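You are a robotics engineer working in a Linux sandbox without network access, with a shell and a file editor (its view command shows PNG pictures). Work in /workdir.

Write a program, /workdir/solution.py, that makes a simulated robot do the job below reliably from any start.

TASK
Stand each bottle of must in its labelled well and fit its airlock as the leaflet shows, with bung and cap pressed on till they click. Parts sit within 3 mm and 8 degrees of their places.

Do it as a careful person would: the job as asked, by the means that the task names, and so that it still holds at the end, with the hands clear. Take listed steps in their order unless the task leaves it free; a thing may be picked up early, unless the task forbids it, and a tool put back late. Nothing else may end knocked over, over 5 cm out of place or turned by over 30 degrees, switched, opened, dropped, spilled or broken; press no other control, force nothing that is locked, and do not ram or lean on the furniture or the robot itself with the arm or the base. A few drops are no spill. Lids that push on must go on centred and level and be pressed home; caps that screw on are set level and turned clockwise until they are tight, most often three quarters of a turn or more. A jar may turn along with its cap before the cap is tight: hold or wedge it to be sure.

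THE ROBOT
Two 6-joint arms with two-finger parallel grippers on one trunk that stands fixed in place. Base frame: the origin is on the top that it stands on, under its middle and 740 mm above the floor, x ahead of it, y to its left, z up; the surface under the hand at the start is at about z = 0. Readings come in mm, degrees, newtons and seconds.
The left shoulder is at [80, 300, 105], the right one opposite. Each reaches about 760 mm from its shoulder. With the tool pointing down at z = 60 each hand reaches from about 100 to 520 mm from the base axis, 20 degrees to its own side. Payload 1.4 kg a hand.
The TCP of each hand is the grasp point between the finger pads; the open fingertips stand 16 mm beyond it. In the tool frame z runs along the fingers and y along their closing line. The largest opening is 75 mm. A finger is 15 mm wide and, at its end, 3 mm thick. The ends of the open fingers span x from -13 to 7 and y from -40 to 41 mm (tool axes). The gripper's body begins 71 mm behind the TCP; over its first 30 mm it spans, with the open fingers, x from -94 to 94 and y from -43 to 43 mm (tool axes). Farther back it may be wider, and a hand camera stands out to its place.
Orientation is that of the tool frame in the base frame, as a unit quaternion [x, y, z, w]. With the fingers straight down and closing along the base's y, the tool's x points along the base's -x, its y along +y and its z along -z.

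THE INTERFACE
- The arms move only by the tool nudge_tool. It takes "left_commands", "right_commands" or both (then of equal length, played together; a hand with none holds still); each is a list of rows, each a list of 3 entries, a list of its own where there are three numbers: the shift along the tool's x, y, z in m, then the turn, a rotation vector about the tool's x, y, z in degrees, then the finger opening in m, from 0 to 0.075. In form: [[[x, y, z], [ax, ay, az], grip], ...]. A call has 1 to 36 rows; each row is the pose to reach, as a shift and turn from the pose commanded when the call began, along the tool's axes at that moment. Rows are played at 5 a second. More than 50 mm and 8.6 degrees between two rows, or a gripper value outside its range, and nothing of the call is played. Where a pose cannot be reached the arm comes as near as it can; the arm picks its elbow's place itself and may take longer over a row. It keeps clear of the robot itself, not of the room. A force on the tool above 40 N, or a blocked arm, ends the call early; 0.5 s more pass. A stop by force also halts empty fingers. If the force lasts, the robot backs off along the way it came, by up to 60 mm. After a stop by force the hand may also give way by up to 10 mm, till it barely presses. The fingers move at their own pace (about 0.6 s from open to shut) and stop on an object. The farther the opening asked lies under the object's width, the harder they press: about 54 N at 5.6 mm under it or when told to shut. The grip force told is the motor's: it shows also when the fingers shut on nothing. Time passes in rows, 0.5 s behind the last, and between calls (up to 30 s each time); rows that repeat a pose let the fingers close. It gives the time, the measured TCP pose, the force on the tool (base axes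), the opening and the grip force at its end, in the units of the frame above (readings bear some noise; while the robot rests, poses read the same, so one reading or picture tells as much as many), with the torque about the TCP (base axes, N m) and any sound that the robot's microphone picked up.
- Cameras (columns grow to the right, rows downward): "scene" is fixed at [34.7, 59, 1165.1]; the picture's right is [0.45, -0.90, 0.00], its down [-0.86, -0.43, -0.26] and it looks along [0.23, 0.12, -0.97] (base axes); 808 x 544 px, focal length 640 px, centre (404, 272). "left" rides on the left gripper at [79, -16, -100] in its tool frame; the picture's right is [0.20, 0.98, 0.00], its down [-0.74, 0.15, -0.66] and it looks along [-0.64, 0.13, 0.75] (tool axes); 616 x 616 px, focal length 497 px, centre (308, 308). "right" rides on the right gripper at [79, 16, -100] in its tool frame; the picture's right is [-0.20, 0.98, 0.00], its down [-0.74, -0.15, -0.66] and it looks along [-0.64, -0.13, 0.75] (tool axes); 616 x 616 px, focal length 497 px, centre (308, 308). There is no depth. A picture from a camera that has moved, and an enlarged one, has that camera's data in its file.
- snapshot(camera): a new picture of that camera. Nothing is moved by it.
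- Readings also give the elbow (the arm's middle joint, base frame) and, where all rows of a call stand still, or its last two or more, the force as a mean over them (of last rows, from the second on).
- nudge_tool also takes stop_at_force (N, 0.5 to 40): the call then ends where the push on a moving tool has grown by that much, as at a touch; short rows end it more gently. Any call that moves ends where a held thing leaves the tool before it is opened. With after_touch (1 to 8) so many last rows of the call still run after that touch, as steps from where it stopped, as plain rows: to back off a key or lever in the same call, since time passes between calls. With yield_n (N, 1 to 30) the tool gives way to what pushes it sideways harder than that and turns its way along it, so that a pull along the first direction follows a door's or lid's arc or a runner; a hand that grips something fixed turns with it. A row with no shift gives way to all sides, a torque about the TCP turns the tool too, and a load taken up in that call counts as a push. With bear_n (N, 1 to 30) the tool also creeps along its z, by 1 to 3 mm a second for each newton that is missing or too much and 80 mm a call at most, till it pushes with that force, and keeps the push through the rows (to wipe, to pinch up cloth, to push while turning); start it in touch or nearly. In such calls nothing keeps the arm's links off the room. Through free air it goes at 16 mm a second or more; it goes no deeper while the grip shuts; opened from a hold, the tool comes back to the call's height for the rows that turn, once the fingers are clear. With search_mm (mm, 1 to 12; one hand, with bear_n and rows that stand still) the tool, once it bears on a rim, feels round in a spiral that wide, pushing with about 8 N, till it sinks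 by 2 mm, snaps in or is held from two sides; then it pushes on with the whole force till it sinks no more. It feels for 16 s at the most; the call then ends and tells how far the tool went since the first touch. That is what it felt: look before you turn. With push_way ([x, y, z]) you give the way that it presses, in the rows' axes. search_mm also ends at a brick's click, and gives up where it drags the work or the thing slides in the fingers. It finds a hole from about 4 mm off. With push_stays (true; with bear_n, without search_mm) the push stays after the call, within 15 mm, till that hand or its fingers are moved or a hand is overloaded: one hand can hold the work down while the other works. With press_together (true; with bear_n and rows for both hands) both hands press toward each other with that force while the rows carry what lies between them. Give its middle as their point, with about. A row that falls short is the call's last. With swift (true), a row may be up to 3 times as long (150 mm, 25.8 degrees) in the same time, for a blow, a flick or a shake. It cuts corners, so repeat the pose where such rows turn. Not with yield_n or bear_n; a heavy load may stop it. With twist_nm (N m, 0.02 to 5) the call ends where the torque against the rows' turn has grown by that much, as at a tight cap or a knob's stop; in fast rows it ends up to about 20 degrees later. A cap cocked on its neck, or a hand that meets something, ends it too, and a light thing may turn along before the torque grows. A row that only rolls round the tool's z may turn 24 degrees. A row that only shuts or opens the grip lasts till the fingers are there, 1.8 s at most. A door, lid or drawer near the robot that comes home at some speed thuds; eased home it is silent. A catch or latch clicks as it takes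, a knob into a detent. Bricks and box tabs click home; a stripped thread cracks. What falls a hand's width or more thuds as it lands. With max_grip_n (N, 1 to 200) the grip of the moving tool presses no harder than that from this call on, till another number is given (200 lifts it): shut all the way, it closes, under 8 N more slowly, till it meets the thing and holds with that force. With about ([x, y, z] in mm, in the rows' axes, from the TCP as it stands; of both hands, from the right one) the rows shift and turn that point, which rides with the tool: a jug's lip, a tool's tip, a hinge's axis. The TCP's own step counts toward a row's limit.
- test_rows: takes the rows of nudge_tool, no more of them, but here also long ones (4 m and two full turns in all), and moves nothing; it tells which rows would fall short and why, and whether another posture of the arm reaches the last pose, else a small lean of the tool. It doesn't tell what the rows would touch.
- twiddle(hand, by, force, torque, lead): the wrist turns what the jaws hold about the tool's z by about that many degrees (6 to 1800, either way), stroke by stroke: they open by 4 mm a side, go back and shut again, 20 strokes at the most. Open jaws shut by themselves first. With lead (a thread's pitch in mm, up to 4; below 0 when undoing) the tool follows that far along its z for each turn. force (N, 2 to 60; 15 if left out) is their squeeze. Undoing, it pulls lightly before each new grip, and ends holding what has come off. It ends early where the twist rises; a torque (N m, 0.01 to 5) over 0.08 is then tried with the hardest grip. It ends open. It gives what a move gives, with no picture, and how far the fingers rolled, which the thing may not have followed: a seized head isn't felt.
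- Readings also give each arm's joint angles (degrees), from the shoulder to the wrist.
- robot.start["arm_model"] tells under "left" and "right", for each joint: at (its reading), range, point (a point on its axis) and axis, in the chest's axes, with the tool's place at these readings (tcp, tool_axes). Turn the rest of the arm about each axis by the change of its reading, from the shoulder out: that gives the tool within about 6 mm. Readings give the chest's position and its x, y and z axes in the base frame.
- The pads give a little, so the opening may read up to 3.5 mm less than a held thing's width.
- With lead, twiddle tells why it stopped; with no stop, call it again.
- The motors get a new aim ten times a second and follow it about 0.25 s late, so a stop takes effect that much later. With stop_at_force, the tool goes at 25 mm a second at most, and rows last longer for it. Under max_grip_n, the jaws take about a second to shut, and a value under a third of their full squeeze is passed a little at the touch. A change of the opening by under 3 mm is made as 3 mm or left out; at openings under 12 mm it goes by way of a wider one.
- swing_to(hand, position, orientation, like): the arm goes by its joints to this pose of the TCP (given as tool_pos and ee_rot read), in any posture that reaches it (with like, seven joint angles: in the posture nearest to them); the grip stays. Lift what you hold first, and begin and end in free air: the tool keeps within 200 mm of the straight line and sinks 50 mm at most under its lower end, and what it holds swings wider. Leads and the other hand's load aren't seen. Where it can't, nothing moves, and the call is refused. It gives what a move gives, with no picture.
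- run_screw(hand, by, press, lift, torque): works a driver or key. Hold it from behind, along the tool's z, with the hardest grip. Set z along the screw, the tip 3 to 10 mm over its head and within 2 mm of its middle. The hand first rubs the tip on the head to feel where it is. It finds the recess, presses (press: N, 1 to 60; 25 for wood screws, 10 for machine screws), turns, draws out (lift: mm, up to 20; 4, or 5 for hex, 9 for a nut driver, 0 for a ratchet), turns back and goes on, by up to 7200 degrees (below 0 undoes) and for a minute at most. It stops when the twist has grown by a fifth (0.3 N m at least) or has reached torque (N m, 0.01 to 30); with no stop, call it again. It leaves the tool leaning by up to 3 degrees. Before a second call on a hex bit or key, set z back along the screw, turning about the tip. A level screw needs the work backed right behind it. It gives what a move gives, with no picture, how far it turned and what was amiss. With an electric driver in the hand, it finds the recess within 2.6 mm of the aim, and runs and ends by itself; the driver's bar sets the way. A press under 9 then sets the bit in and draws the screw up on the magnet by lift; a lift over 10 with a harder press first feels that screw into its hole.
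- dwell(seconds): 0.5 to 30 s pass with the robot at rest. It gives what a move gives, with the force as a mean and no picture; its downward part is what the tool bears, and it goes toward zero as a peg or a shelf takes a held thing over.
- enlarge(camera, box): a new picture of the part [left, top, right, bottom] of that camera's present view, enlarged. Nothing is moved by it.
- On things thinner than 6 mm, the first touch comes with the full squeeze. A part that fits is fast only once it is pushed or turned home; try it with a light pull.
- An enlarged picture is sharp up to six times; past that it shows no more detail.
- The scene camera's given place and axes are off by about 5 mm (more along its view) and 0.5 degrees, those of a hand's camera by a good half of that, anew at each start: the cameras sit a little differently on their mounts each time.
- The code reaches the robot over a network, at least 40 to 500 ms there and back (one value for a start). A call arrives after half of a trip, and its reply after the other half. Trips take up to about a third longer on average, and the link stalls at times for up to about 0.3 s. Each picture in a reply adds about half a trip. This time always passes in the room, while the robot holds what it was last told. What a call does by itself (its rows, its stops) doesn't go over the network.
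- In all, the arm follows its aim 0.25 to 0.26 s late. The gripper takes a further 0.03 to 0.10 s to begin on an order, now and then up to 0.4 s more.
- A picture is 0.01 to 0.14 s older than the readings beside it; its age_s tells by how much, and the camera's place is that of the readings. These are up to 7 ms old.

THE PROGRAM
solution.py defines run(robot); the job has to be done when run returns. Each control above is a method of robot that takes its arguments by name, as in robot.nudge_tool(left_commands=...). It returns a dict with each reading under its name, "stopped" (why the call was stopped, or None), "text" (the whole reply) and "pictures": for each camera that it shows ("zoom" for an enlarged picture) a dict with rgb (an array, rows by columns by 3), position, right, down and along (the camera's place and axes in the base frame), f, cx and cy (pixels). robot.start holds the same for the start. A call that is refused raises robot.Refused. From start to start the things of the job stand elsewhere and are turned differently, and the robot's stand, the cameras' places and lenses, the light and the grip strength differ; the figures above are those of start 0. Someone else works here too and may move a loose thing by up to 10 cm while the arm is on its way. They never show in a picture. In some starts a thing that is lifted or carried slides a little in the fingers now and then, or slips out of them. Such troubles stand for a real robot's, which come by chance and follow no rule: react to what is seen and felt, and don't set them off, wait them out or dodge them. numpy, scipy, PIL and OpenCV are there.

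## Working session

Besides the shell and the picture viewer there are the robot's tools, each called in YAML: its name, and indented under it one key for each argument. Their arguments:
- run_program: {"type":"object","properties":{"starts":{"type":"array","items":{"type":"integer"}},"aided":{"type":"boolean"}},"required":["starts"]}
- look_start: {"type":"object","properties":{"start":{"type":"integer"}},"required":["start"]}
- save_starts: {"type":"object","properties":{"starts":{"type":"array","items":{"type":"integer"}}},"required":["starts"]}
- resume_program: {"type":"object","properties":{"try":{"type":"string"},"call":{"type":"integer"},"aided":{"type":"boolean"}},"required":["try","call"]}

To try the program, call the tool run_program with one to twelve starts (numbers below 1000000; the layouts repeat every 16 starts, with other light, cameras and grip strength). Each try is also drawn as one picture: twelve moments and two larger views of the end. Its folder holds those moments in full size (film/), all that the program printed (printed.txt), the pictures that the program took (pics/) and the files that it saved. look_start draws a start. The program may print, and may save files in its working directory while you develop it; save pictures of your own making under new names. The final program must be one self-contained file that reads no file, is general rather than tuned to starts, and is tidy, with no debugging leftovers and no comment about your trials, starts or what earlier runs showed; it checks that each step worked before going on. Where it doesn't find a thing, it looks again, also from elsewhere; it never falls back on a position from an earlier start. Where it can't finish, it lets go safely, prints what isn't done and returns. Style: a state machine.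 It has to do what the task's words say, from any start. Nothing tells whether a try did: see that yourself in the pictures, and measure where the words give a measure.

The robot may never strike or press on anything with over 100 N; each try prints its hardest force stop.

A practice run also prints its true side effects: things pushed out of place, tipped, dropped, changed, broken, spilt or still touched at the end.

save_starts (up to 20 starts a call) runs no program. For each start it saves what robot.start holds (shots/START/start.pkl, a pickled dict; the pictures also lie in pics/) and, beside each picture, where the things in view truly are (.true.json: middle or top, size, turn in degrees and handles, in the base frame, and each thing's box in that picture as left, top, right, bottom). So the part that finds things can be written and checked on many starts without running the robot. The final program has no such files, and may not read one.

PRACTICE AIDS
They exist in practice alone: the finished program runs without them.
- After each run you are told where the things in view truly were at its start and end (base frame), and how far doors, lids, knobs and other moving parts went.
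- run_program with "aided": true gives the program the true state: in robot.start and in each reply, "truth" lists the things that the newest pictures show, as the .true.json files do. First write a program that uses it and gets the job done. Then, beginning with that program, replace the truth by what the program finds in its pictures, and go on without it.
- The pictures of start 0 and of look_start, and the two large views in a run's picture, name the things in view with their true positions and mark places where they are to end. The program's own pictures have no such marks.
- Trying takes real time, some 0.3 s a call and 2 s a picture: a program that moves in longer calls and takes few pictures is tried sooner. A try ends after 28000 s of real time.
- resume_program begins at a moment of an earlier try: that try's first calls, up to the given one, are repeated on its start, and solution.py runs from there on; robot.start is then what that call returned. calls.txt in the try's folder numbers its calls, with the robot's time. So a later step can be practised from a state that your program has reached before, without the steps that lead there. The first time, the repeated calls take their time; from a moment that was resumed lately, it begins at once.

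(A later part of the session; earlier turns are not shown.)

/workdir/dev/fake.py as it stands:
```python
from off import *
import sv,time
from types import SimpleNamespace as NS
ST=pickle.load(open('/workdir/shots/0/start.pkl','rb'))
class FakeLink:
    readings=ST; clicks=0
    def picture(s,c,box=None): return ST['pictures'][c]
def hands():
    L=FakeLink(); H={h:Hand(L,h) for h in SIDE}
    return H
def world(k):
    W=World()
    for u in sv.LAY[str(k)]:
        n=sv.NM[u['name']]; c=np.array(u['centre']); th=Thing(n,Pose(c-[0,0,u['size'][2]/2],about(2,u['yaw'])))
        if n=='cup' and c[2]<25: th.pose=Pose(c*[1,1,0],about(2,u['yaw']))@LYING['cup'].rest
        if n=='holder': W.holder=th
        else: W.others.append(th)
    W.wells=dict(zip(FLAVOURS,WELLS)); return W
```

```bash
cd /workdir && cat src/90_job.py; cat dev/trace.py dev/devlog.py dev/x6.py dev/build.py
```

```text
# ---------------------------------------------------------------------------------------------
# The job, as a state machine: each state does one step, checks it and returns the next state
# ---------------------------------------------------------------------------------------------

class Job:
    PATIENCE = 10

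    def __init__(self, robot):
        self.link = Link(robot)
        self.hands = {side: Hand(self.link, side) for side in SIDE}
        self.scene = SceneCamera(self.link)
        self.planner = Planner(World(), self.hands)
        self.overhead = camera_pose(robot.start["pictures"]["scene"]).pos
        self.hand = self.hands["left"]
        self.move = self.site = None
        self.views, self.flaws = [], []
        self.setbacks = self.searches = self.attempts = self.clicks = 0

    def run(self):
        state = self.prepare
        while state is not None:
            try:
                state = state()
            except Setback as setback:
                print(f"Setback in {state.__name__}: {setback}")
                self.setbacks += 1
                state = self.remedy(state)

    def remedy(self, state):
        """The state that follows a setback in a state."""
        if state == self.finish or self.setbacks > 2 * self.PATIENCE:
            return self.report
        if state == self.press:
            return self.release
        if state in (self.carry, self.insert, self.centre, self.lay_down) and self.hand.holds():
            return self.lift_clear
        return self.back_off

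    @property
    def world(self):
        return self.planner.world

    @property
    def step(self):
        return min(self.world.built.values())

    @property
    def wary(self):
        return not self.world.wells

    def travel(self, hand, joints, wary=False):
        hand.travel(self.planner.room(hand.side, wary=wary), joints)

    def park(self, hand):
        self.travel(hand, hand.parking, self.wary)

    def use(self, side):
        """Makes way for a hand."""
        self.park(self.hands[OTHER[side]])
        self.hand = self.hands[side]

    def open_parking(self, side):
        """The parking place that leaves most of what is of interest in the scene camera's sight."""
        joints, hidden = parking_places(self.hands[side].arm, self.overhead)
        return joints[(hidden @ self.world.interest + 0.002 * abs(joints - REST).sum(1)).argmin()]

    def look(self, camera):
        """A camera's whole view, with the robot masked."""
        view = camera.survey()
        view.hide_balls(MAST[:2], 10)
        for side, hand in self.hands.items():
            view.hide_balls(np.vstack([base_balls(side)] + [hand.body(1)] * (camera is not hand.camera)), 12)
        return view

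    def look_down(self):
        """The scene camera's view, with the arms moved aside."""
        for side in (self.hand.side, OTHER[self.hand.side]):
            self.travel(self.hands[side], self.open_parking(side), self.wary)
        return self.look(self.scene)

    def look_from(self, sides, points, rises, rank=0, wary=True, **aim):
        """A view of points by one of these hands, the best or one further down the ranks; None if there is none."""
        options = [(rating, side, q) for side in sides for rating, q in
                   viewpoints(self.planner.free_room(side, wary=wary), self.hands[side].camera, points, rises, **aim)[:12]]
        options = sorted((option for option in options if option[0] > 0.0), key=lambda option: -option[0])
        for _, side, q in options[3 * rank:][:3]:
            self.use(side)
            self.hand.arm.grip = WIDE_OPEN
            try:
                self.travel(self.hand, q, wary)
            except NoWay:
                continue
            return self.look(self.hand.camera)
        return None

    def look_over(self, sides, weights):
        """A hand's view of as much of the table as it can take in, going by the weights of its cells."""
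        wanted = weights > 0.02 * weights.max()
        return self.look_from(sides, CELLS[wanted], (42, 90), weights=weights[wanted])

    # -- Getting to know the table

    def prepare(self):
        """Raises the hands off the table and checks their cameras."""
        for side, hand in self.hands.items():
            start, pitch = hand.arm.pose, links(side, hand.arm.joints)[2][1][:, 1]
            raised = start.turned(turn(-45 * pitch), start.pos).shifted(170 * UP)
            hand.arm.play([start.shifted(20 * UP)] + [raised] * 4)
            hand.camera.calibrate()
            hand.parking = self.open_parking(side)
            self.park(hand)
            if hand.camera.support < 0.9:
                hand.camera.calibrate()
        return self.survey

    def survey(self):
        """Maps the table roughly from above, with the arms moved aside in turn."""
        for _ in range(2):
            self.views.append(self.look_down())
            self.world.review(self.views[-1])
            if not self.world.missing():
                break
        return self.explore

    def explore(self):
        """Has each hand look over its part of the table until it has seen enough things to be calibrated by."""
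        for side in SIDE:
            weights = within_reach(side) * (0.3 + self.world.interest + near([thing.middle for thing in self.world.things()], 50))
            found = 0
            for count in range(9):
                view = self.look_over([side], weights)
                if view is None:
                    break
                self.world.spot(view)
                self.views.append(view)
                weights[cells_shown(view)] *= 0.2
                found += sum(thing.quality > 0.4 for thing in view.found)
                if count >= 4 and found >= 12:
                    break
        return self.calibrate

    def calibrate(self):
        """Finds the errors of the arms' readings and of the scene camera, then draws the map anew."""
        cameras = [self.scene] + [hand.camera for hand in self.hands.values()]
        adjust(cameras, self.views)
        for view in self.views:
            self.world.spot(view)
        adjust(cameras, self.views)
        self.planner.world = World()
        for view in self.views:
            self.world.merge(view)
        for view in self.views[::-1]:
            if self.world.holder is not None and not self.world.wells:
                self.world.read_wells(view)
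        self.views.clear()
        for side, hand in self.hands.items():
            hand.parking = self.open_parking(side)
        self.park(self.hand)
        return self.choose

    def search(self):
        """Looks for what is missing, by the hands and from above, first where it is likeliest to be."""
        self.world.interest = self.world.interest ** 0.4
        if self.world.holder is not None and "holder" in self.world.missing():
            self.world.interest[near(self.world.holder.middle, 200)] += 3.0
        for count in range(14):
            view = self.look_down() if count % 5 == 2 else self.look_over(SIDE, self.world.interest)
            if view is not None:
                self.world.review(view)
            if not self.lacking():
                break
        self.park(self.hand)
        return self.choose

    def read_wells(self):
        """Reads the holder's labels, which are on one of its long sides."""
        nearer = np.sign(self.world.holder.pose.local(np.zeros(3))[1])
        for rank, side in itertools.product(range(4), (nearer, -nearer)):
            holder = self.world.holder.pose
            dots = holder.apply(np.vstack([label(well, side)[0][::4] for well in WELLS]))
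            facing = side * holder.rot[:, 1]
            view = self.look_from(SIDE, dots + 12 * facing, (28, 72), rank, wary=rank < 1, facing=facing)
            if view is not None:
                self.world.review(view)
                self.world.read_wells(view)
            if self.world.wells:
                self.park(self.hand)
                return self.choose
        raise Setback("the labels cannot be read")

    def lacking(self):
        """Whether the holder or a piece that this step needs is not on the map."""
        needed = {"holder"} | {self.world.name(flavour, self.step) for flavour in FLAVOURS}
        return bool(needed.intersection(self.world.missing()))

    def choose(self):
        if self.step == len(STEPS) or self.setbacks > self.PATIENCE:
            return self.finish
        self.world.review(self.look(self.scene))
        if self.lacking() and self.searches < 2:
            self.searches += 1
            return self.search
        if self.world.holder is not None and not self.world.wells:
            return self.read_wells
        waiting = [flavour for flavour in FLAVOURS if self.world.built[flavour] == self.step]
        self.move = self.planner.choose(waiting, self.step) if self.world.wells else None
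        if self.move is None:
            self.setbacks += 3
            return self.search
        self.attempts = 0
        return self.fetch

    # -- Moving one piece

    def fetch(self):
        """Takes the chosen thing and lifts it."""
        thing, stance = self.move.thing, self.move.pick
        self.use(stance.hand)
        hand = self.hand
        self.planner.tried.append(stance)
        hand.arm.grip = PIECES[thing.name].opening
        tool = backed(stance.tool, STAND_OFF)
        self.travel(hand, hand.arm.solve(hand.reachable(tool, tool.pos)))
        try:
            pose = hand.find(thing)
        except Setback:
            self.world.lose(thing)
            self.world.review(self.look(hand.camera))
            raise
        hand.shut(thing.name, hand.straddle(thing.name, thing.shape, pose, stance.tilt))
        self.world.others.remove(thing)
        hand.lift()
        self.planner.tried.pop()
        return self.carry if self.move.flavour else self.lay_down

    def carry(self):
        """Carries the load to just above its seat and finds what it is to sit on."""
        hand, flavour, step = self.hand, self.move.flavour, self.step
        seat, below = self.world.seat(flavour, step), self.world.support(flavour, step)
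        stance = self.planner.seatings(flavour, step).get((hand.side, self.move.put.tilt), self.move.put)
        above = seat.shifted((hand.piece.clear + LEEWAY) * UP)
        self.use(hand.side)
        self.travel(hand, hand.arm.solve(hand.reachable(carried_to(stance.tool, hand.load.pose, above), above.pos)))
        standing = self.world.standing_on(flavour, step)
        lookouts = self.planner.lookouts(stance, flavour) if below is self.world.holder else []
        if lookouts:
            watcher = self.hands[OTHER[hand.side]]
            self.travel(watcher, lookouts[3 * self.attempts % len(lookouts)][1])
            self.site = WatchedSite(hand, below, seat, standing, watcher)
        else:
            self.site = Site(hand, below, seat, standing)
        hand.measure(self.site, 16.0)
        self.clicks = self.link.clicks
        return self.insert

    def insert(self):
        self.hand.insert(self.site)
        return self.seating(self.hand.piece)

    def seating(self, piece):
        return self.press if piece.clicks else self.centre if piece.play else self.release

    def centre(self):
        self.hand.centre(self.site)
        return self.release

    def press(self):
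        self.hand.press(self.site, self.clicks)
        return self.release

    def release(self):
        if not self.hand.piece.play and not self.hand.piece.clicks:
            self.hand.push(self.site, 1.0)
        self.hand.let_go()
        self.hand.withdraw(RETREAT)
        return self.verify

    def verify(self):
        """Checks that the piece sits well and has clicked if it should; if not, takes hold of it again."""
        hand, name, flavour = self.hand, self.move.thing.name, self.move.flavour
        piece = PIECES[name]
        pose, well_seated = hand.inspect(name, self.site)
        done = self.link.clicks > self.clicks if piece.clicks else well_seated
        self.attempts += 1
        if not done and self.attempts < 4:
            hand.shut(name, hand.straddle(name, piece.shown, pose, self.move.put.tilt))
            hand.arm.carry(piece.weight)
            if hand.measure(self.site, inserted=True)[2] > 5:
                return self.lift_clear
            hand.aim_at_seat(self.site)
            return self.press if piece.clicks else self.centre if piece.play else self.insert
        if not done and piece.shape is BOTTLE:
            raise Setback(f"the {name} must does not stand well in its well")
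        if not done:
            self.flaws.append(f"the {STEPS[self.step]} of the {flavour} must is not quite home")
        self.world.built[flavour] += 1
        self.setbacks = self.searches = 0
        self.use(hand.side)
        return self.choose

    def lay_down(self):
        """Puts the load on a free spot of the table, from where it can be taken in a better way."""
        hand, goal = self.hand, self.move.goal
        name = hand.load.name
        tool = carried_to(self.move.put.tool, hand.load.pose, goal.shifted(45 * UP))
        self.travel(hand, hand.arm.solve(hand.reachable(tool, tool.pos)))
        pose = hand.set_down(goal)
        hand.let_go()
        self.world.others.append(Thing(name, goal.shifted((pose.pos - goal.pos) * [1, 1, 0]), 0.7, 4.0))
        hand.withdraw(STAND_OFF)
        self.setbacks += 1
        return self.choose

    # -- Setbacks and the end

    def lift_clear(self):
        """Raises the load off its seat; then tries again or lays it down."""
        hand = self.hand
        hand.arm.carry(hand.piece.weight)
        hand.rise((hand.piece.clear + 15) * UP * (hand.arm.pose.pos[2] < 260))
        self.use(hand.side)
        self.world.review(self.look(self.scene))
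        self.attempts += 1
        if self.move.flavour and self.attempts < 4 and self.setbacks <= self.PATIENCE:
            return self.carry
        self.planner.tried.append(self.move.put)
        self.move = self.planner.laying(self.move.thing, {(hand.side, self.move.pick.tilt): self.move.pick}) or self.move
        return self.carry if self.move.flavour else self.lay_down

    def back_off(self):
        """Frees the hand and takes it out of the way."""
        hand = self.hand
        if hand.holds() and self.move.thing not in self.world.others and self.setbacks < 2 * self.PATIENCE:
            return self.lift_clear
        hand.let_go()
        if self.planner.room(hand.side).gap(hand.arm.joints, hand.balls()) < 10:
            hand.withdraw(RETREAT)
        self.park(hand)
        return self.choose

    def finish(self):
        for hand in (self.hand, self.hands[OTHER[self.hand.side]]):
            self.park(hand)
        return self.report

    def report(self):
        undone = [f"the {flavour} must lacks: {', '.join(('place in its well',) + STEPS[1:] if not built else STEPS[built:])}"
                  for flavour, built in self.world.built.items() if built < len(STEPS)]
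        print("Not done: " + "; ".join(undone + self.flaws) if undone or self.flaws else "All three airlocks are fitted.")


def run(robot):
    Job(robot).run()
# ---- development tracing ----
import os, functools
NM={'bottle holder':'holder','airlock holder':'rack','leaflet':'leaflet','rubber bung':'bung','airlock cup':'cup','airlock bell':'bell','airlock cap':'cap','plum must bottle':'plum','grape must bottle':'grape','quince must bottle':'quince'}
def print(*a): builtins.print(*a); say('PRINT',*a)
_last=[None,None]; _depth=[0]; JOB=[None]
def shape_name(s):
    for n in ('BOTTLE','BUNG','CUP','BELL','CAP','HOLDER'):
        if s is globals()[n]: return n
    return '~'+shape_name(s.solid)
def _drawn(f):
    def g(view,shape,pose,*a,**k):
        _depth[0]+=1
        try: r=f(view,shape,pose,*a,**k)
        finally: _depth[0]-=1
        if _depth[0]==0:
            if _last[0] is not view.rgb: _last[:]=view.rgb,np.clip(view.rgb[...,::-1]*1.2,0,255).astype(np.uint8)
            im=_last[1]; px=traced(view,shape,r.pose,max(9/view.scale(r.pose.pos),.3))[1]
            for p in px[view.shows(px)]: cv2.circle(im,tuple(np.round(p*8).astype(int).tolist()),9,(0,255,0),-1,cv2.LINE_AA,3)
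            o=im[::-1,::-1].copy(); cv2.putText(o,'s%.2f'%r.support,(5,50),0,.7,(0,255,255),2); os.makedirs('fit',exist_ok=True); cv2.imwrite('fit/%04d.jpg'%_N[0],o)
            c=shape.pivot
            say('    fit',shape_name(shape),'s%.2f v%.2f'%(r.support,r.sight),'at',r.pose.along(c).round(1),'lean',np.degrees(r.pose.axis[:2]).round(1),'moved %.1f %.1f'%(norm(r.pose.along(c)-pose.along(c)),angle_between(r.pose.axis,pose.axis)))
        return r
    return g
locate=_drawn(locate); track=_drawn(track)
def _after(cls,name,note):
    f=getattr(cls,name)
    @functools.wraps(f)
    def g(self,*a,**k):
        r=f(self,*a,**k); note(self,r,*a,**k); return r
    setattr(cls,name,g)
def _state(name):
    f=getattr(Job,name)
    @functools.wraps(f)
    def g(self):
        JOB[0]=self; say('STATE',name,'t=%.0f'%self.link.readings['time_s'])
        if name=='choose': snap(self)
        if name=='calibrate' and DUMP: dump_views(self)
        if name==STOP_AT[0] and STOP_AT[1](self): return None
        return f(self)
    setattr(Job,name,g)
def _enc(o):
    if isinstance(o,Pose): return ('P',o.pos,o.rot)
    if isinstance(o,Thing): return ('T',o.name,_enc(o.pose),o.quality,o.blur,o.overhead)
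    return {k:_enc(v) for k,v in o.items()} if isinstance(o,dict) else [_enc(v) for v in o] if isinstance(o,(list,tuple)) else o
def _dec(o):
    if isinstance(o,tuple): return Pose(*o[1:]) if o[0]=='P' else Thing(o[1],_dec(o[2]),*o[3:])
    return {k:_dec(v) for k,v in o.items()} if isinstance(o,dict) else [_dec(v) for v in o] if isinstance(o,list) else o
def snap(job):
    os.makedirs('state',exist_ok=True)
    H={s:[{k:v for k,v in vars(o).items() if k not in('link','arm','camera')} for o in (h,h.arm,h.camera)] for s,h in job.hands.items()}
    pickle.dump(_enc([H,vars(job.world),job.hand.side,job.scene.error]),open('state/%04d.pkl'%_N[0],'wb'))
def restore(job,path):
    H,W,side,err=_dec(pickle.load(open(path,'rb')))
    for s,h in job.hands.items():
        for o,d in zip((h,h.arm,h.camera),H[s]): vars(o).update(d)
        h.camera.error=h.arm.zero
    vars(job.world).update(W); job.hand=job.hands[side]; job.scene.error=err
def dump_views(job):
    V=[dict(src='scene' if not v.close else v.camera.arm.hand,told=_enc(v.told),joints=v.joints,rgb=v.rgb.astype(np.float16),hidden=np.packbits(v.hidden>0),optics=(v.focal,v.centre,v.size)) for v in job.views]
    pickle.dump(V,open('views.pkl','wb'))
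for _n in ('prepare','survey','explore','calibrate','search','read_wells','choose','fetch','carry','insert','centre','press','release','verify','lay_down','lift_clear','back_off','finish'):
    if hasattr(Job,_n): _state(_n)
def _map(W): return ' '.join('%s%s(%d,%d)%.2f'%(t.name,'~'*int(t.lying),*t.middle[:2],t.quality) for t in [W.holder]+W.others if t)
_prev=[[]]
def _reviewed(W,r,view):
    now=[t for t in [W.holder]+W.others if t]; old=_prev[0]
    new=[t for t in now if not any(n==t.name and norm(m-t.middle)<8 for n,m in old)]; gone=[(n,m) for n,m in old if not any(n==t.name and norm(m-t.middle)<8 for t in now)]
    say('  map +',' '.join('%s%s(%d,%d)%.2f'%(t.name,'~'*int(t.lying),*t.middle[:2],t.quality) for t in new),'-',' '.join('%s(%d,%d)'%(n,*m[:2]) for n,m in gone),'missing',W.missing())
    _prev[0]=[(t.name,t.middle) for t in now]
    im=view.rgb[...,::-1].astype(np.uint8).copy(); im[view.hidden>0]=im[view.hidden>0]//4*3
    for t in now:
        p=view.project(t.middle).astype(int)
        if abs(p).max()<5000: cv2.putText(im,'%s%.1f'%(t.name[:3],t.quality),(int(p[0]),int(p[1])),0,.8,(0,255,0),2)
    os.makedirs('map',exist_ok=True); cv2.imwrite('map/%04d.jpg'%_N[0],im,[1,70])
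_after(World,'review',_reviewed)
_adj=adjust
def adjust(cams,views):
    _adj(cams,views); say('  ADJUST',*[c.error.round(1) for c in cams],[len(v.found) for v in views])
_after(Planner,'choose',lambda s,m,*a: say('  MOVE',None if m is None else '%s %s %s tilt %d cost %.1f+%.1f -> %s %s'%(m.thing.name,m.thing.middle.round(),m.pick.hand,m.pick.tilt,m.pick.cost,m.put.cost,m.flavour,m.goal.pos.round())))
_after(Hand,'measure',lambda s,r,*a,**k: say('  measure',r,'opening',s.arm.opening))
_after(Hand,'shut',lambda s,r,*a: say('  shut',s.arm.opening,s.arm.reading('grasp_force'),'lever',s.arm.lever))
_after(Hand,'push',lambda s,r,site,F: say('  push',F,s.arm.reading('contact_force'),s.arm.opening))
_after(Hand,'inspect',lambda s,r,name,site: say('  INSPECT',name,site.miss(r[0],PIECES[name].shown.above)[0],site.beside(r[0])[:2] if name in FLAVOURS else '','ang %.1f'%angle_between(r[0].axis,site.pose.axis),r[1]))
_after(Site,'beside',lambda s,r,*a: say('  beside',r))
_after(Arm,'trim',lambda s,r,point,goal,*a: say('    trim',(s.pose.apply(point)-goal).round(1)))
_after(HandCamera,'calibrate',lambda s,r: say('  calib',s.support,s.mount.pos))
_after(World,'read_wells',lambda s,r,*a: say('  wells',s.wells))
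_after(Arm,'stroke',lambda s,r,q,way,F: say('  stroke',F,s.reading('contact_force'),s.opening))
_after(Hand,'find',lambda s,r,t: say('  FOUND',t.name,(r.along(t.shape.pivot)-t.pose.along(t.shape.pivot)).round(1),'lean',np.degrees(r.axis[:2]).round(1),'blur %.1f'%t.blur))
_sp=World.spot
def _spot(W,view):
    _depth[0]+=1
    try: _sp(W,view)
    finally: _depth[0]-=1
World.spot=_spot
_fo=flavour_of
def flavour_of(view,pose):
    yaw=np.array([heading(pose.pos-view.eye.pos)]); foot=pose.along(90)-90*UP
    say('  flavour',[round(float(rating(view,KINDS[f].probes[:2],foot[None],yaw,False)[0]),2) for f in FLAVOURS]); return _fo(view,pose)
RESUME=None; DUMP=False; STOP_AT=(None,None)
def run(robot):
    job=Job(robot)
    try:
        if RESUME:
            restore(job,'/workdir/runs/'+RESUME+'.pkl'); job.prepare=job.choose
        job.run()
    except Exception:
        import traceback; say(traceback.format_exc()); raise
    finally: save_log(robot)
# ---- development logging ----
import sys, pickle, builtins, time as _time
sys.path.insert(0,'/workdir/dev')
np.set_printoptions(precision=2,suppress=True,linewidth=170)
_LOG=[]; _out=open('dev.txt','w'); _N=[0]
def say(*a): builtins.print('[%d]'%_N[0],*a,file=_out,flush=True)
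_call=Link.call
def _logged(self,control,**k):
    _N[0]+=1
    try: r=_call(self,control,**k)
    except Exception as e: say('EXC',control,repr(e)); raise
    d=dict(r)
    if 'pictures' in d: d['pictures']={c:{**p,'rgb':cv2.imencode('.png',p['rgb'])[1] if KEEP_PICS else None} for c,p in d['pictures'].items()}
    _LOG.append((_N[0],control,k,d))
    if 'left_tool_pos' in r:
        extra=[l for l in r['text'].split('\n') if not l.startswith(('left_','right_','chest','time_s','left joints','right joints','head pan'))]
        if extra or r['stopped']: say('   text:',r['stopped'],extra)
    return r
KEEP_PICS=False
Link.call=_logged
def save_log(robot):
    pickle.dump((robot.start,_LOG),open('log.pkl','wb'))
def truth(link,name=None):
    for n,c,k,r in _LOG[::-1]:
        if 'truth' in r: return [t for t in r['truth'] if name is None or name in t['name']]
    return [t for t in link.robot.start.get('truth',[]) if name is None or name in t['name']]
DUMP=True
import glob,sys
def build(tail=None,out='/workdir/solution.py'):
    s=''.join(open(f).read() for f in sorted(glob.glob('/workdir/src/*.py')))
    if tail: s+='\n\n'+''.join(open('/workdir/dev/'+t).read()+'\n' for t in tail)
    open(out,'w').write(s.rstrip()+'\n')
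if __name__=='__main__':
    build(None,'/workdir/dev/sol.py'); build(sys.argv[1:] or None)
```

```bash
cd /workdir && ls runs | tail -8; grep -E "PRINT|MOVE|STATE (insert|press|centre|release|verify|lift)|measure|stroke|INSPECT|text:" runs/034_start52/dev.txt | cut -c1-150 | sed -n 1,150p
```

```text
034_start50
034_start52
034_start59
034_start61
035_start0
036_start0
037_start0
037_start50
[90]   MOVE quince [438. 396.  71.] left tilt 35 cost 0.0+0.1 -> quince [ 271. -120.   10.]
[104] PRINT Setback in carry: no free way for the right arm
[104] STATE lift_clear t=214
[119]   measure [ 0.75 -2.74 32.41] opening 32.3
[119] STATE insert t=237
[124]   measure [ 1.94  0.26 36.45] opening 32.3
[129]   measure [-0.55  1.39 32.6 ] opening 32.0
[133]   measure [ 0.84 -1.8  32.89] opening 32.0
[137]   measure [-1.62  1.38 32.61] opening 32.0
[141]   measure [ 0.63 -0.67 32.6 ] opening 32.0
[143]   measure [0.68 0.07 1.83] opening 32.0
[143] STATE centre t=276
[148]   measure [ 0.24 -0.28  1.85] opening 32.0
[152]   measure [-0.32  0.16  1.81] opening 32.0
[157]   measure [-2.39  0.93  1.78] opening 32.0
[158] STATE release t=301
[161] STATE verify t=306
[162]   INSPECT quince [-1.41  0.85  1.65] [-0.16  0.36] ang 0.9 True
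[174]   MOVE grape [324. 243.  71.] left tilt 35 cost 0.0+0.1 -> grape [299. -28.  10.]
[193]   measure [-0.14 -2.35 47.11] opening 32.3
[193] STATE insert t=369
[198]   measure [-0.37 -0.45 36.85] opening 32.3
[203]   measure [ 1.04 -0.93 27.38] opening 32.3
[205]   measure [-0.3  -0.52 29.73] opening 32.3
[207]   measure [ 0.12 -1.27  3.59] opening 32.3
[207] STATE centre t=391
[211]   measure [-0.51 -1.19 -0.56] opening 32.3
[217]   measure [-0.68 -0.61 -1.54] opening 32.3
[223]   measure [-0.32 -0.52 -1.13] opening 32.3
[228]   measure [ 1.81 -2.27 -1.57] opening 32.3
[229] STATE release t=427
[232] STATE verify t=432
[233]   INSPECT grape [1.5  0.87 0.12] [1.6  0.82] ang 0.6 True
[244]   MOVE plum [234. 214.  71.] left tilt 35 cost 0.2+0.1 -> plum [327.  64.  10.]
[262]   measure [-0.59 -0.82 48.92] opening 32.3
[262] STATE insert t=488
[266]   measure [-1.11  1.24 35.43] opening 32.3
[269]   measure [ 0.36  0.02 30.7 ] opening 32.3
[271]   measure [-2.59  0.8   6.12] opening 32.3
[271] STATE centre t=502
[276]   measure [0.68 0.18 1.84] opening 32.3
[282]   measure [-3.84  0.58  1.97] opening 32.3
[287]   measure [-1.63  1.45  1.32] opening 32.3
[288] STATE release t=529
[291] STATE verify t=534
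[292]   INSPECT plum [-0.9   1.31  1.18] [0.63 0.5 ] ang 0.5 True
[303]   MOVE bung [531. 207.  14.] left tilt 35 cost 0.0+0.1 -> quince [ 271. -120.  136.]
[321]   measure [ 2.42 -2.9  30.37] opening 26.7
[321] STATE insert t=585
[325]   measure [-1.33 -0.72 23.94] opening 30.0
[327]   measure [-1.12  0.46 19.58] opening 30.0
[331]   measure [-0.01  0.74 18.96] opening 30.0
[334]   measure [-0.92  1.89  1.8 ] opening 30.0
[334] STATE press t=608
[336]   stroke 15.0 [-1.2, 0.6, 7.3] 29.7
[337]   stroke 18.0 [-0.4, -0.2, 8.3] 29.7
[338]    text: None ['heard: snap']
[338]   stroke 21.0 [-1.0, 1.3, 5.2] 29.7
[339] STATE release t=623
[342] STATE verify t=628
[343]   INSPECT bung [-0.45  0.74  0.38]  ang 0.8 True
[353]   MOVE bung [477.  60.  14.] left tilt 28 cost 0.0+0.1 -> grape [299. -28. 136.]
[366]   measure [ 1.04 -2.7  34.21] opening 27.4
[366] STATE insert t=660
[368]   measure [-0.   -0.77 23.69] opening 27.4
[370]   measure [-0.68  0.62 19.54] opening 27.4
[374]   measure [-0.54  0.48 19.63] opening 27.4
[377]   measure [-0.97  1.12  1.88] opening 30.7
[377] STATE press t=679
[379]   stroke 15.0 [-1.3, 0.2, 7.5] 30.4
[380]   stroke 18.0 [0.5, -0.1, 8.9] 30.4
[381]   stroke 21.0 [-0.5, 1.5, 7.0] 30.4
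[382]   stroke 24.0 [-0.8, 0.2, 8.6] 30.4
[383]    text: None ['heard: snap']
[383]   stroke 27.0 [-1.0, 0.3, 8.2] 30.4
[384] STATE release t=704
[387] STATE verify t=709
[388]   INSPECT bung [-0.84  0.82  0.66]  ang 1.1 True
[398]   MOVE bung [286. 428.  14.] left tilt 28 cost 0.0+0.1 -> plum [327.  64. 136.]
[414]   measure [ 2.21  0.41 35.08] opening 27.4
[414] STATE insert t=749
[418]   measure [-0.67 -0.27 24.48] opening 30.7
[421]   measure [-0.38 -0.37 18.47] opening 30.7
[424]   measure [-1.13  1.06  1.75] opening 30.7
[424] STATE press t=767
[426]   stroke 15.0 [0.4, 0.0, 8.4] 30.4
[427]   stroke 18.0 [0.8, -0.7, 8.4] 30.4
[428]    text: None ['heard: snap']
[428]   stroke 21.0 [-0.3, -0.2, 7.0] 30.4
[429] STATE release t=782
[432] STATE verify t=787
[433]   INSPECT bung [-0.76  0.58  0.47]  ang 1.0 True
[443]   MOVE cup [ 470. -219.   32.] right tilt 35 cost 0.0+0.2 -> plum [327.  64. 144.]
[462]   measure [ 4.18 -1.14 40.6 ] opening 33.0
[462] STATE insert t=838
[466]   measure [-0.35  0.71 29.11] opening 33.0
[469]   measure [ 0.13  1.04 23.53] opening 33.0
[472]   measure [ 0.18  0.38 23.44] opening 33.0
[475]   measure [ 0.31  0.74 -0.63] opening 33.0
[475] STATE release t=859
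[479] STATE verify t=867
[480]   INSPECT cup [ 0.76  1.3  -1.22]  ang 1.9 True
[490]   MOVE cup [ 482. -114.   32.] right tilt 35 cost 0.0+0.1 -> quince [ 271. -120.  144.]
[511]   measure [ 1.51  1.82 41.3 ] opening 33.3
[511] STATE insert t=912
[516]   measure [ 0.49 -1.01 28.04] opening 33.3
[520]   measure [ 0.07  0.28 23.44] opening 33.3
[523]   measure [ 0.03  0.23 -0.56] opening 33.3
[523] STATE release t=932
[527] STATE verify t=940
[528]   INSPECT cup [ 0.78  0.63 -0.8 ]  ang 2.0 True
[538]   MOVE cup [ 175. -532.   32.] right tilt 35 cost 0.0+0.1 -> grape [299. -28. 144.]
[541]    text: None ["right hand out of reach, approached as far as the arm can: row 2 (row 2: the arm would meet the robot's body; short by 10.0 mm a
[541] PRINT Setback in fetch: the right arm was stopped: out of reach
[554]   MOVE cup [ 175. -532.   32.] right tilt 42 cost 0.3+0.7 -> grape [299. -28. 144.]
[572]   measure [-1.09 -4.79 44.08] opening 32.3
[572] STATE insert t=1011
[577]   measure [ 0.    0.99 27.93] opening 32.3
[582]   measure [ 1.07  0.02 24.08] opening 32.3
[586]   measure [-0.4   0.24 23.74] opening 32.3
[589]   measure [ 0.48  0.28 -0.62] opening 32.3
[589] STATE release t=1039
[593] STATE verify t=1046
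[594]   INSPECT cup [ 1.6   1.21 -1.01]  ang 1.5 True
[604]   MOVE bell [ 361. -309.   17.] right tilt 35 cost 0.0+0.1 -> quince [ 271. -120.  178.]
[620]   measure [-2.48 -2.21 50.6 ] opening 17.8
[620] STATE insert t=1084
[622]   measure [ 0.5  -0.12 36.6 ] opening 17.8
[625]   measure [ 0.66  0.09 34.06] opening 17.8
[627]   measure [1.01 0.8  5.01] opening 17.8
[627] STATE centre t=1095
[630]   measure [-0.66 -0.43  3.79] opening 17.8
[632]   measure [-0.54 -0.25  2.52] opening 17.8
[632] STATE release t=1102
[635] STATE verify t=1108
[636]   INSPECT bell [-0.71 -0.24  0.8 ]  ang 0.0 True
[646]   MOVE bell [ 153. -127.   17.] left tilt 35 cost 0.0+0.1 -> plum [327.  64. 178.]
[660]   measure [-0.36 -2.12 51.13] opening 17.8
[660] STATE insert t=1151
[665]   measure [ 0.35 -0.31 37.09] opening 17.8
[668]   measure [ 0.14 -0.   32.15] opening 17.8
[670]   measure [-0.36  0.48  3.4 ] opening 17.8
[670] STATE centre t=1167
[673]   measure [-0.09  0.28  0.74] opening 17.8
[673] STATE release t=1172
[676] STATE verify t=1178
[677]   INSPECT bell [0.1  0.15 0.58]  ang 0.1 True
[687]   MOVE bell [ 196. -408.   17.] right tilt 35 cost 0.7+0.1 -> grape [299. -28. 178.]
[705]   measure [ 0.15 -3.19 51.03] opening 18.2
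[705] STATE insert t=1227
```

```bash
cd /workdir && grep -E "PRINT|MOVE|STATE (insert|press|centre|release|verify|lift|back)|measure|stroke|INSPECT|text:|push" runs/034_start61/dev.txt | cut -c1-150 | sed -n 1,110p
```

```text
[71]   MOVE plum [277. 400.  71.] left tilt 35 cost 0.0+0.1 -> plum [288. 148.  10.]
[87]   measure [ 0.41 -1.54 50.13] opening 32.1
[87] STATE insert t=211
[90]   measure [-3.31  2.14 35.43] opening 32.1
[95]   measure [ 0.01 -0.94 31.54] opening 32.1
[97]   measure [-0.88  0.01  6.17] opening 32.1
[97] STATE centre t=228
[102]   measure [ 0.31 -0.27  0.78] opening 32.1
[107]   measure [-2.01  0.63  0.54] opening 32.1
[112]   measure [-1.39  1.3   0.97] opening 32.1
[113] STATE release t=255
[116] STATE verify t=261
[117]   INSPECT plum [0.17 0.71 0.29] [0.47 0.5 ] ang 0.4 True
[123]   MOVE quince [495. 148.  71.] left tilt 35 cost 0.0+0.1 -> quince [306. -43.  10.]
[139]   measure [ 2.36 -1.55 46.44] opening 32.5
[139] STATE insert t=310
[144]   measure [-1.   -0.44 35.68] opening 32.5
[149]   measure [ 1.73  1.45 31.24] opening 32.5
[153]   measure [ 0.74 -1.23 31.1 ] opening 32.5
[155]   measure [ 0.02  0.08 31.04] opening 32.5
[157]   measure [-1.14  1.38  2.21] opening 32.5
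[157] STATE centre t=340
[162]   measure [-1.11  0.3   0.41] opening 32.5
[163] STATE release t=351
[166] STATE verify t=356
[167]   INSPECT quince [-0.81  0.05  0.42] [-0.55 -0.38] ang 0.3 True
[173]   MOVE grape [218. 552.  71.] left tilt 35 cost 0.0+0.1 -> grape [297.  53.  10.]
[191]   measure [-2.72 -4.53 47.81] opening 32.7
[191] STATE insert t=418
[195]   measure [ 0.01  0.52 34.41] opening 32.7
[199]   measure [-0.05 -0.03 29.1 ] opening 32.7
[201]   measure [-1.07 -0.51  5.38] opening 32.7
[201] STATE centre t=434
[206]   measure [-0.23 -0.72 -0.13] opening 32.7
[207] STATE release t=445
[210] STATE verify t=450
[211]   INSPECT grape [-0.68  0.85  0.57] [-0.2   0.52] ang 1.3 True
[217]   MOVE bung [451. 249.  14.] left tilt 28 cost 0.0+0.1 -> plum [288. 148. 136.]
[237]   measure [ 1.03 -0.14 37.86] opening 27.0
[237] STATE insert t=504
[239]   measure [-0.37  0.32 25.1 ] opening 30.4
[241]   measure [-0.88  0.06 18.57] opening 30.4
[244]   measure [ 0.23 -0.17 18.76] opening 30.4
[246]   push 8.0 [-1.6, 1.2, 8.9] 30.4
[247]   measure [-1.86  0.63  2.2 ] opening 30.4
[247] STATE press t=522
[249]   stroke 15.0 [-1.2, 1.7, 8.8] 30.0
[250]   stroke 18.0 [-1.5, 0.5, 8.6] 30.0
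[251]    text: None ['heard: snap']
[251]   stroke 21.0 [-0.8, 0.5, 8.7] 30.0
[252]   push 1.0 [-1.3, 0.5, 0.2] 30.0
[252] STATE release t=537
[255] STATE verify t=542
[256]   INSPECT bung [-0.98  0.42  0.62]  ang 1.0 True
[261]   MOVE bung [184. 213.  14.] right tilt 35 cost 0.0+0.1 -> quince [306. -43. 136.]
[278]   measure [ 0.53 -2.73 38.7 ] opening 26.8
[278] STATE insert t=590
[282]   measure [-0.51 -0.98 23.44] opening 30.0
[284]   measure [ 0.5  -1.24 18.09] opening 30.0
[287]   measure [ 0.23 -0.13 18.89] opening 30.0
[289]    text: None ['heard: snap']
[289]   push 8.0 [-0.8, -0.4, 8.2] 30.0
[290]   measure [-1.92 -1.62  0.92] opening 30.0
[290] STATE press t=612
[292]   push 1.0 [-0.9, 0.1, -0.2] 29.8
[292] STATE release t=616
[295] STATE verify t=622
[296]   INSPECT bung [-0.91 -0.68  0.6 ]  ang 0.6 True
[301]   MOVE bung [398.  95.  14.] left tilt 35 cost 2.5+0.1 -> grape [297.  53. 136.]
[318]   measure [ 4.2   0.67 36.26] opening 26.8
[318] STATE insert t=669
[322]   measure [-1.14  0.88 24.39] opening 30.2
[327]   measure [-0.45 -0.22 17.29] opening 30.2
[329]   push 8.0 [-0.7, 1.7, 8.8] 30.2
[330]   measure [-0.48 -0.17 14.72] opening 30.2
[330] PRINT Setback in insert: the bung has not gone in
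[330] STATE lift_clear t=691
[331]    text: None ['heard: snap']
[337]   measure [-7.17  4.91  7.17] opening 30.2
[337] STATE insert t=695
[342]   measure [-1.97  1.06  1.6 ] opening 30.2
[347]   measure [-0.64  0.28  1.25] opening 30.2
[352]   measure [-1.34  0.63  2.25] opening 30.2
[354]   measure [-5.03  3.08  5.19] opening 30.2
[357]   measure [-1.36 -0.06 12.65] opening 30.2
[361]   measure [ 0.42 -0.39 -0.03] opening 30.2
[363]   measure [ 0.37 -0.39 -0.02] opening 30.2
[368]   measure [-8.13  5.48  8.13] opening 30.2
[368] PRINT Setback in insert: the left arm cannot reach along that line
[368] STATE lift_clear t=756
[376] PRINT Setback in carry: the grape below is not to be seen where it should be
[376] STATE lift_clear t=768
[384] PRINT Setback in carry: the grape below is not to be seen where it should be
[384] STATE lift_clear t=778
[391]    text: stopped in row 14 (left hand): the held thing left the tool; the commanded pose is now the measured one ['stopped in row 14 (left hand)
[391] PRINT Setback in lay_down: the left arm was stopped: stopped in row 14 (left hand): the held thing left the tool; the commanded pose is now the 
[391] STATE back_off t=791
[399]   MOVE bung [470. 265.  14.] left tilt 21 cost 0.0+1.0 -> grape [297.  53. 136.]
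[404] PRINT Setback in fetch: the bung is not to be seen where it should be
[404] STATE back_off t=808
[553]   MOVE bung [475. 256.  14.] left tilt 49 cost 0.0+2.2 -> grape [297.  53. 136.]
[558] PRINT Setback in fetch: the bung is not to be seen where it should be
[558] STATE back_off t=1082
[566]   MOVE bung [471. 265.  14.] left tilt 35 cost 0.0+5.1 -> grape [297.  53. 136.]
[571] PRINT Setback in fetch: the bung is not to be seen where it should be
[571] STATE back_off t=1101
[579]   MOVE None
[647] PRINT Not done: the plum must lacks: cup, bell, cap; the grape must lacks: bung, cup, bell, cap; the quince must lacks: cup, bell, cap
```

```bash
cd /workdir && grep -E "PRINT|MOVE|measure|stroke|INSPECT|text:|push" runs/034_start52/dev.txt | cut -c1-150 | tail -36; echo; grep -E "PRINT|MOVE|FOUND|flavour" runs/034_start59/dev.txt | cut -c1-170; cat dev/ed.py; cat dev/t34.py
```

```text
[752]   measure [ 0.69 -8.14 46.33] opening 40.6
[756]   measure [ 0.6   0.04 29.14] opening 40.6
[761]   measure [-1.05  0.02 10.62] opening 40.6
[763]   measure [-0.2  -0.34 10.82] opening 40.6
[765]   push 8.0 [1.5, 1.1, 8.8] 40.6
[766]   measure [-0.64 -0.81  1.15] opening 40.6
[768]   stroke 15.0 [-0.4, -2.6, 6.9] 40.3
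[769]   stroke 18.0 [0.8, -0.5, 8.3] 40.3
[770]   stroke 21.0 [-0.4, -1.8, 6.6] 40.3
[771]    text: None ['heard: snap']
[771]   stroke 24.0 [-1.1, -0.6, 7.1] 40.3
[772]   push 1.0 [-1.1, -0.8, -1.0] 40.3
[776]   INSPECT cap [-0.62 -1.08  0.4 ]  ang 0.3 True
[786]   MOVE cap [ 333. -519.   12.] right tilt 35 cost 0.0+0.1 -> quince [ 271. -120.  192.]
[804]   measure [-3.52 -3.42 43.01] opening 40.3
[809]   measure [ 0.76 -0.22 28.02] opening 40.3
[812]   measure [ 1.02 -0.29 10.26] opening 39.9
[815]   measure [-0.17  0.57 11.46] opening 39.9
[817]   push 8.0 [1.1, 1.2, 7.0] 39.9
[818]   measure [-0.57 -0.13  1.23] opening 39.9
[820]    text: None ['heard: snap']
[820]   stroke 15.0 [-1.0, -1.1, 7.4] 39.6
[821]   push 1.0 [-0.9, -1.5, -1.8] 39.6
[825]   INSPECT cap [-0.81 -0.48  0.39]  ang 0.3 True
[835]   MOVE cap [ 273. -378.   12.] right tilt 35 cost 0.3+0.1 -> grape [299. -28. 192.]
[853]   measure [-0.27 -5.9  41.54] opening 40.3
[856]   measure [-0.5  -0.26 26.88] opening 40.3
[861]   measure [ 0.46  0.11 11.47] opening 40.3
[863]   push 8.0 [1.2, 0.6, 7.2] 40.3
[864]   measure [-0.51 -0.19  1.26] opening 40.3
[866]   stroke 15.0 [0.4, -0.7, 8.0] 39.9
[867]    text: None ['heard: snap']
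[867]   stroke 18.0 [-0.4, -1.6, 5.8] 39.9
[868]   push 1.0 [-0.8, -1.4, -1.2] 39.9
[872]   INSPECT cap [-0.83 -0.61  0.44]  ang 0.2 True
[873] PRINT All three airlocks are fitted.

[88]   MOVE grape [576. 339.  71.] left tilt 42 cost 0.0+0.7 -> grape [316.  -7.  10.]
[90]   flavour [0.0, 0.4, 0.47]
[93] PRINT Setback in fetch: that bottle does not hold the grape must
[123]   MOVE grape [575. 339.  71.] left tilt 56 cost 0.0+4.0 -> grape [316.  -7.  10.]
[125]   flavour [0.15, 0.38, 0.32]
[125]   FOUND grape [ 0.3 -0.6  0.7] lean [ 0.3 -0.1] blur 4.4
[186]   MOVE quince [446. -90.  71.] right tilt 35 cost 0.0+0.1 -> quince [ 307. -102.   10.]
[189]   flavour [0.19, 0.0, 0.74]
[189]   FOUND quince [2.8 3.8 2.2] lean [-0.2 -0.6] blur 3.4
[238]   MOVE plum [488. 149.  71.] left tilt 35 cost 0.0+0.1 -> plum [326.  89.  10.]
[241]   flavour [0.74, 0.0, 0.0]
[241]   FOUND plum [-0.1  0.3 -0.4] lean [-0.1  0.3] blur 3.6
[297]   MOVE bung [118. 143.  14.] right tilt 35 cost 0.0+0.1 -> grape [316.  -7. 136.]
[300]   FOUND bung [-9.3  6.1  9.5] lean [ 0.1 -2.3] blur 2.7
[348]   MOVE bung [480. 273.  14.] left tilt 35 cost 0.0+0.1 -> quince [ 307. -102.  136.]
[351]   FOUND bung [ 0.1 -1.5 -0.6] lean [-0.9  0. ] blur 3.3
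[391]   MOVE bung [320. 217.  14.] left tilt 35 cost 0.0+0.1 -> plum [326.  89. 136.]
[393]   FOUND bung [ 0.1 -2.2 -0.6] lean [-0.8  0.4] blur 3.0
[442]   MOVE cup [143. -78.  32.] left tilt 35 cost 0.0+0.1 -> grape [316.  -7. 144.]
[444]   FOUND cup [0.5 0.3 0.3] lean [-0.   0.7] blur 2.9
[490]   MOVE cup [ 518. -210.   32.] right tilt 35 cost 0.0+0.1 -> quince [ 307. -102.  144.]
[493]   FOUND cup [-0.5  4.7  1.3] lean [-1.2 -0.3] blur 3.5
[530]   MOVE cup [420.  61.  32.] right tilt 42 cost 2.6+0.9 -> plum [326.  89. 144.]
[532]   FOUND cup [-4.9  4.3  2.2] lean [-0.4 -0.6] blur 3.4
[579]   MOVE bell [ 185. -227.   17.] left tilt 42 cost 0.0+0.7 -> plum [326.  89. 178.]
[582]   FOUND bell [-0.5 -1.3  2.3] lean [-0.2  1.2] blur 3.1
[623]   MOVE bell [ 368. -458.   17.] right tilt 35 cost 0.0+0.1 -> grape [316.  -7. 178.]
[626]   FOUND bell [ 0.3 -0.7  0.4] lean [-0.6  1. ] blur 3.3
[663]   MOVE bell [ 388. -185.   17.] right tilt 35 cost 0.1+0.1 -> quince [ 307. -102.  178.]
[665]   FOUND bell [-0.2  3.7  1. ] lean [-1.  -0.5] blur 3.2
[707]   MOVE cap [ 271. -476.   12.] right tilt 35 cost 0.0+0.1 -> grape [316.  -7. 192.]
[709]   FOUND cap [-1.  -1.7  0.6] lean [-0.3  1.2] blur 3.1
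[756]   MOVE cap [ 312. -267.   12.] right tilt 35 cost 0.1+0.1 -> quince [ 307. -102.  192.]
[758]   FOUND cap [-0.2  2.9  1.1] lean [-0.9 -0. ] blur 2.8
[798]   MOVE cap [ 283. -365.   12.] right tilt 42 cost 0.6+2.8 -> plum [326.  89. 192.]
[800]   FOUND cap [1.2 2.  0.5] lean [-0.8  0.5] blur 3.0
[839] PRINT Setback in insert: the cup below is not to be seen where it should be
[869] PRINT Setback in insert: the cup below is not to be seen where it should be
[893] PRINT Setback in insert: the cup below is not to be seen where it should be
[919] PRINT Setback in insert: the cup below is not to be seen where it should be
[950]   MOVE cap [211. 124.  12.] left tilt 35 cost 1.3+0.1 -> plum [326.  89. 192.]
[955]   FOUND cap [ 5.4 -5.  -0.4] lean [0.3 0.7] blur 4.0
[994] PRINT All three airlocks are fitted.
def sub(path,old,new,count=1):
    path='/workdir/'+path; s=open(path).read(); assert old in s,(path,old); open(path,'w').write(s.replace(old,new,count))
def cut(path,start,end,new):
    path='/workdir/'+path; s=open(path).read(); a=s.index(start); b=s.index(end,a+1) if end else len(s); open(path,'w').write(s[:a]+new+s[b:])
# offline: does the planner get through every layout with large joint zeros?
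from fake import *
import sys
rng=np.random.default_rng(int(sys.argv[1]))
for k in map(int,sys.argv[2:]):
    H=hands(); W=world(k); P=Planner(W,H); out=[]; t0=time.time()
    for h in H.values(): h.arm.zero[:]=rng.choice([-1,1],6)*np.array([.6,.6,.6,5,4,5])*rng.uniform(.5,1.3,6)
    n=0
    while min(W.built.values())<5 and n<25:
        n+=1; step=min(W.built.values())
        m=P.choose([f for f in FLAVOURS if W.built[f]==step],step)
        if m is None: out.append('STUCK %s'%W.built); break
        W.others.remove(m.thing)
        if m.flavour: W.built[m.flavour]+=1
        else: W.others.append(Thing(m.thing.name,m.goal))
        out.append('%s%s%d:%.0f%s'%(m.thing.name[:2],m.pick.hand[0].upper(),m.pick.tilt,m.cost,'' if m.flavour else '*'))
    print(k,*[h.arm.zero[3:].round() for h in H.values()],*out,'%.0fs'%(time.time()-t0),flush=True)
```

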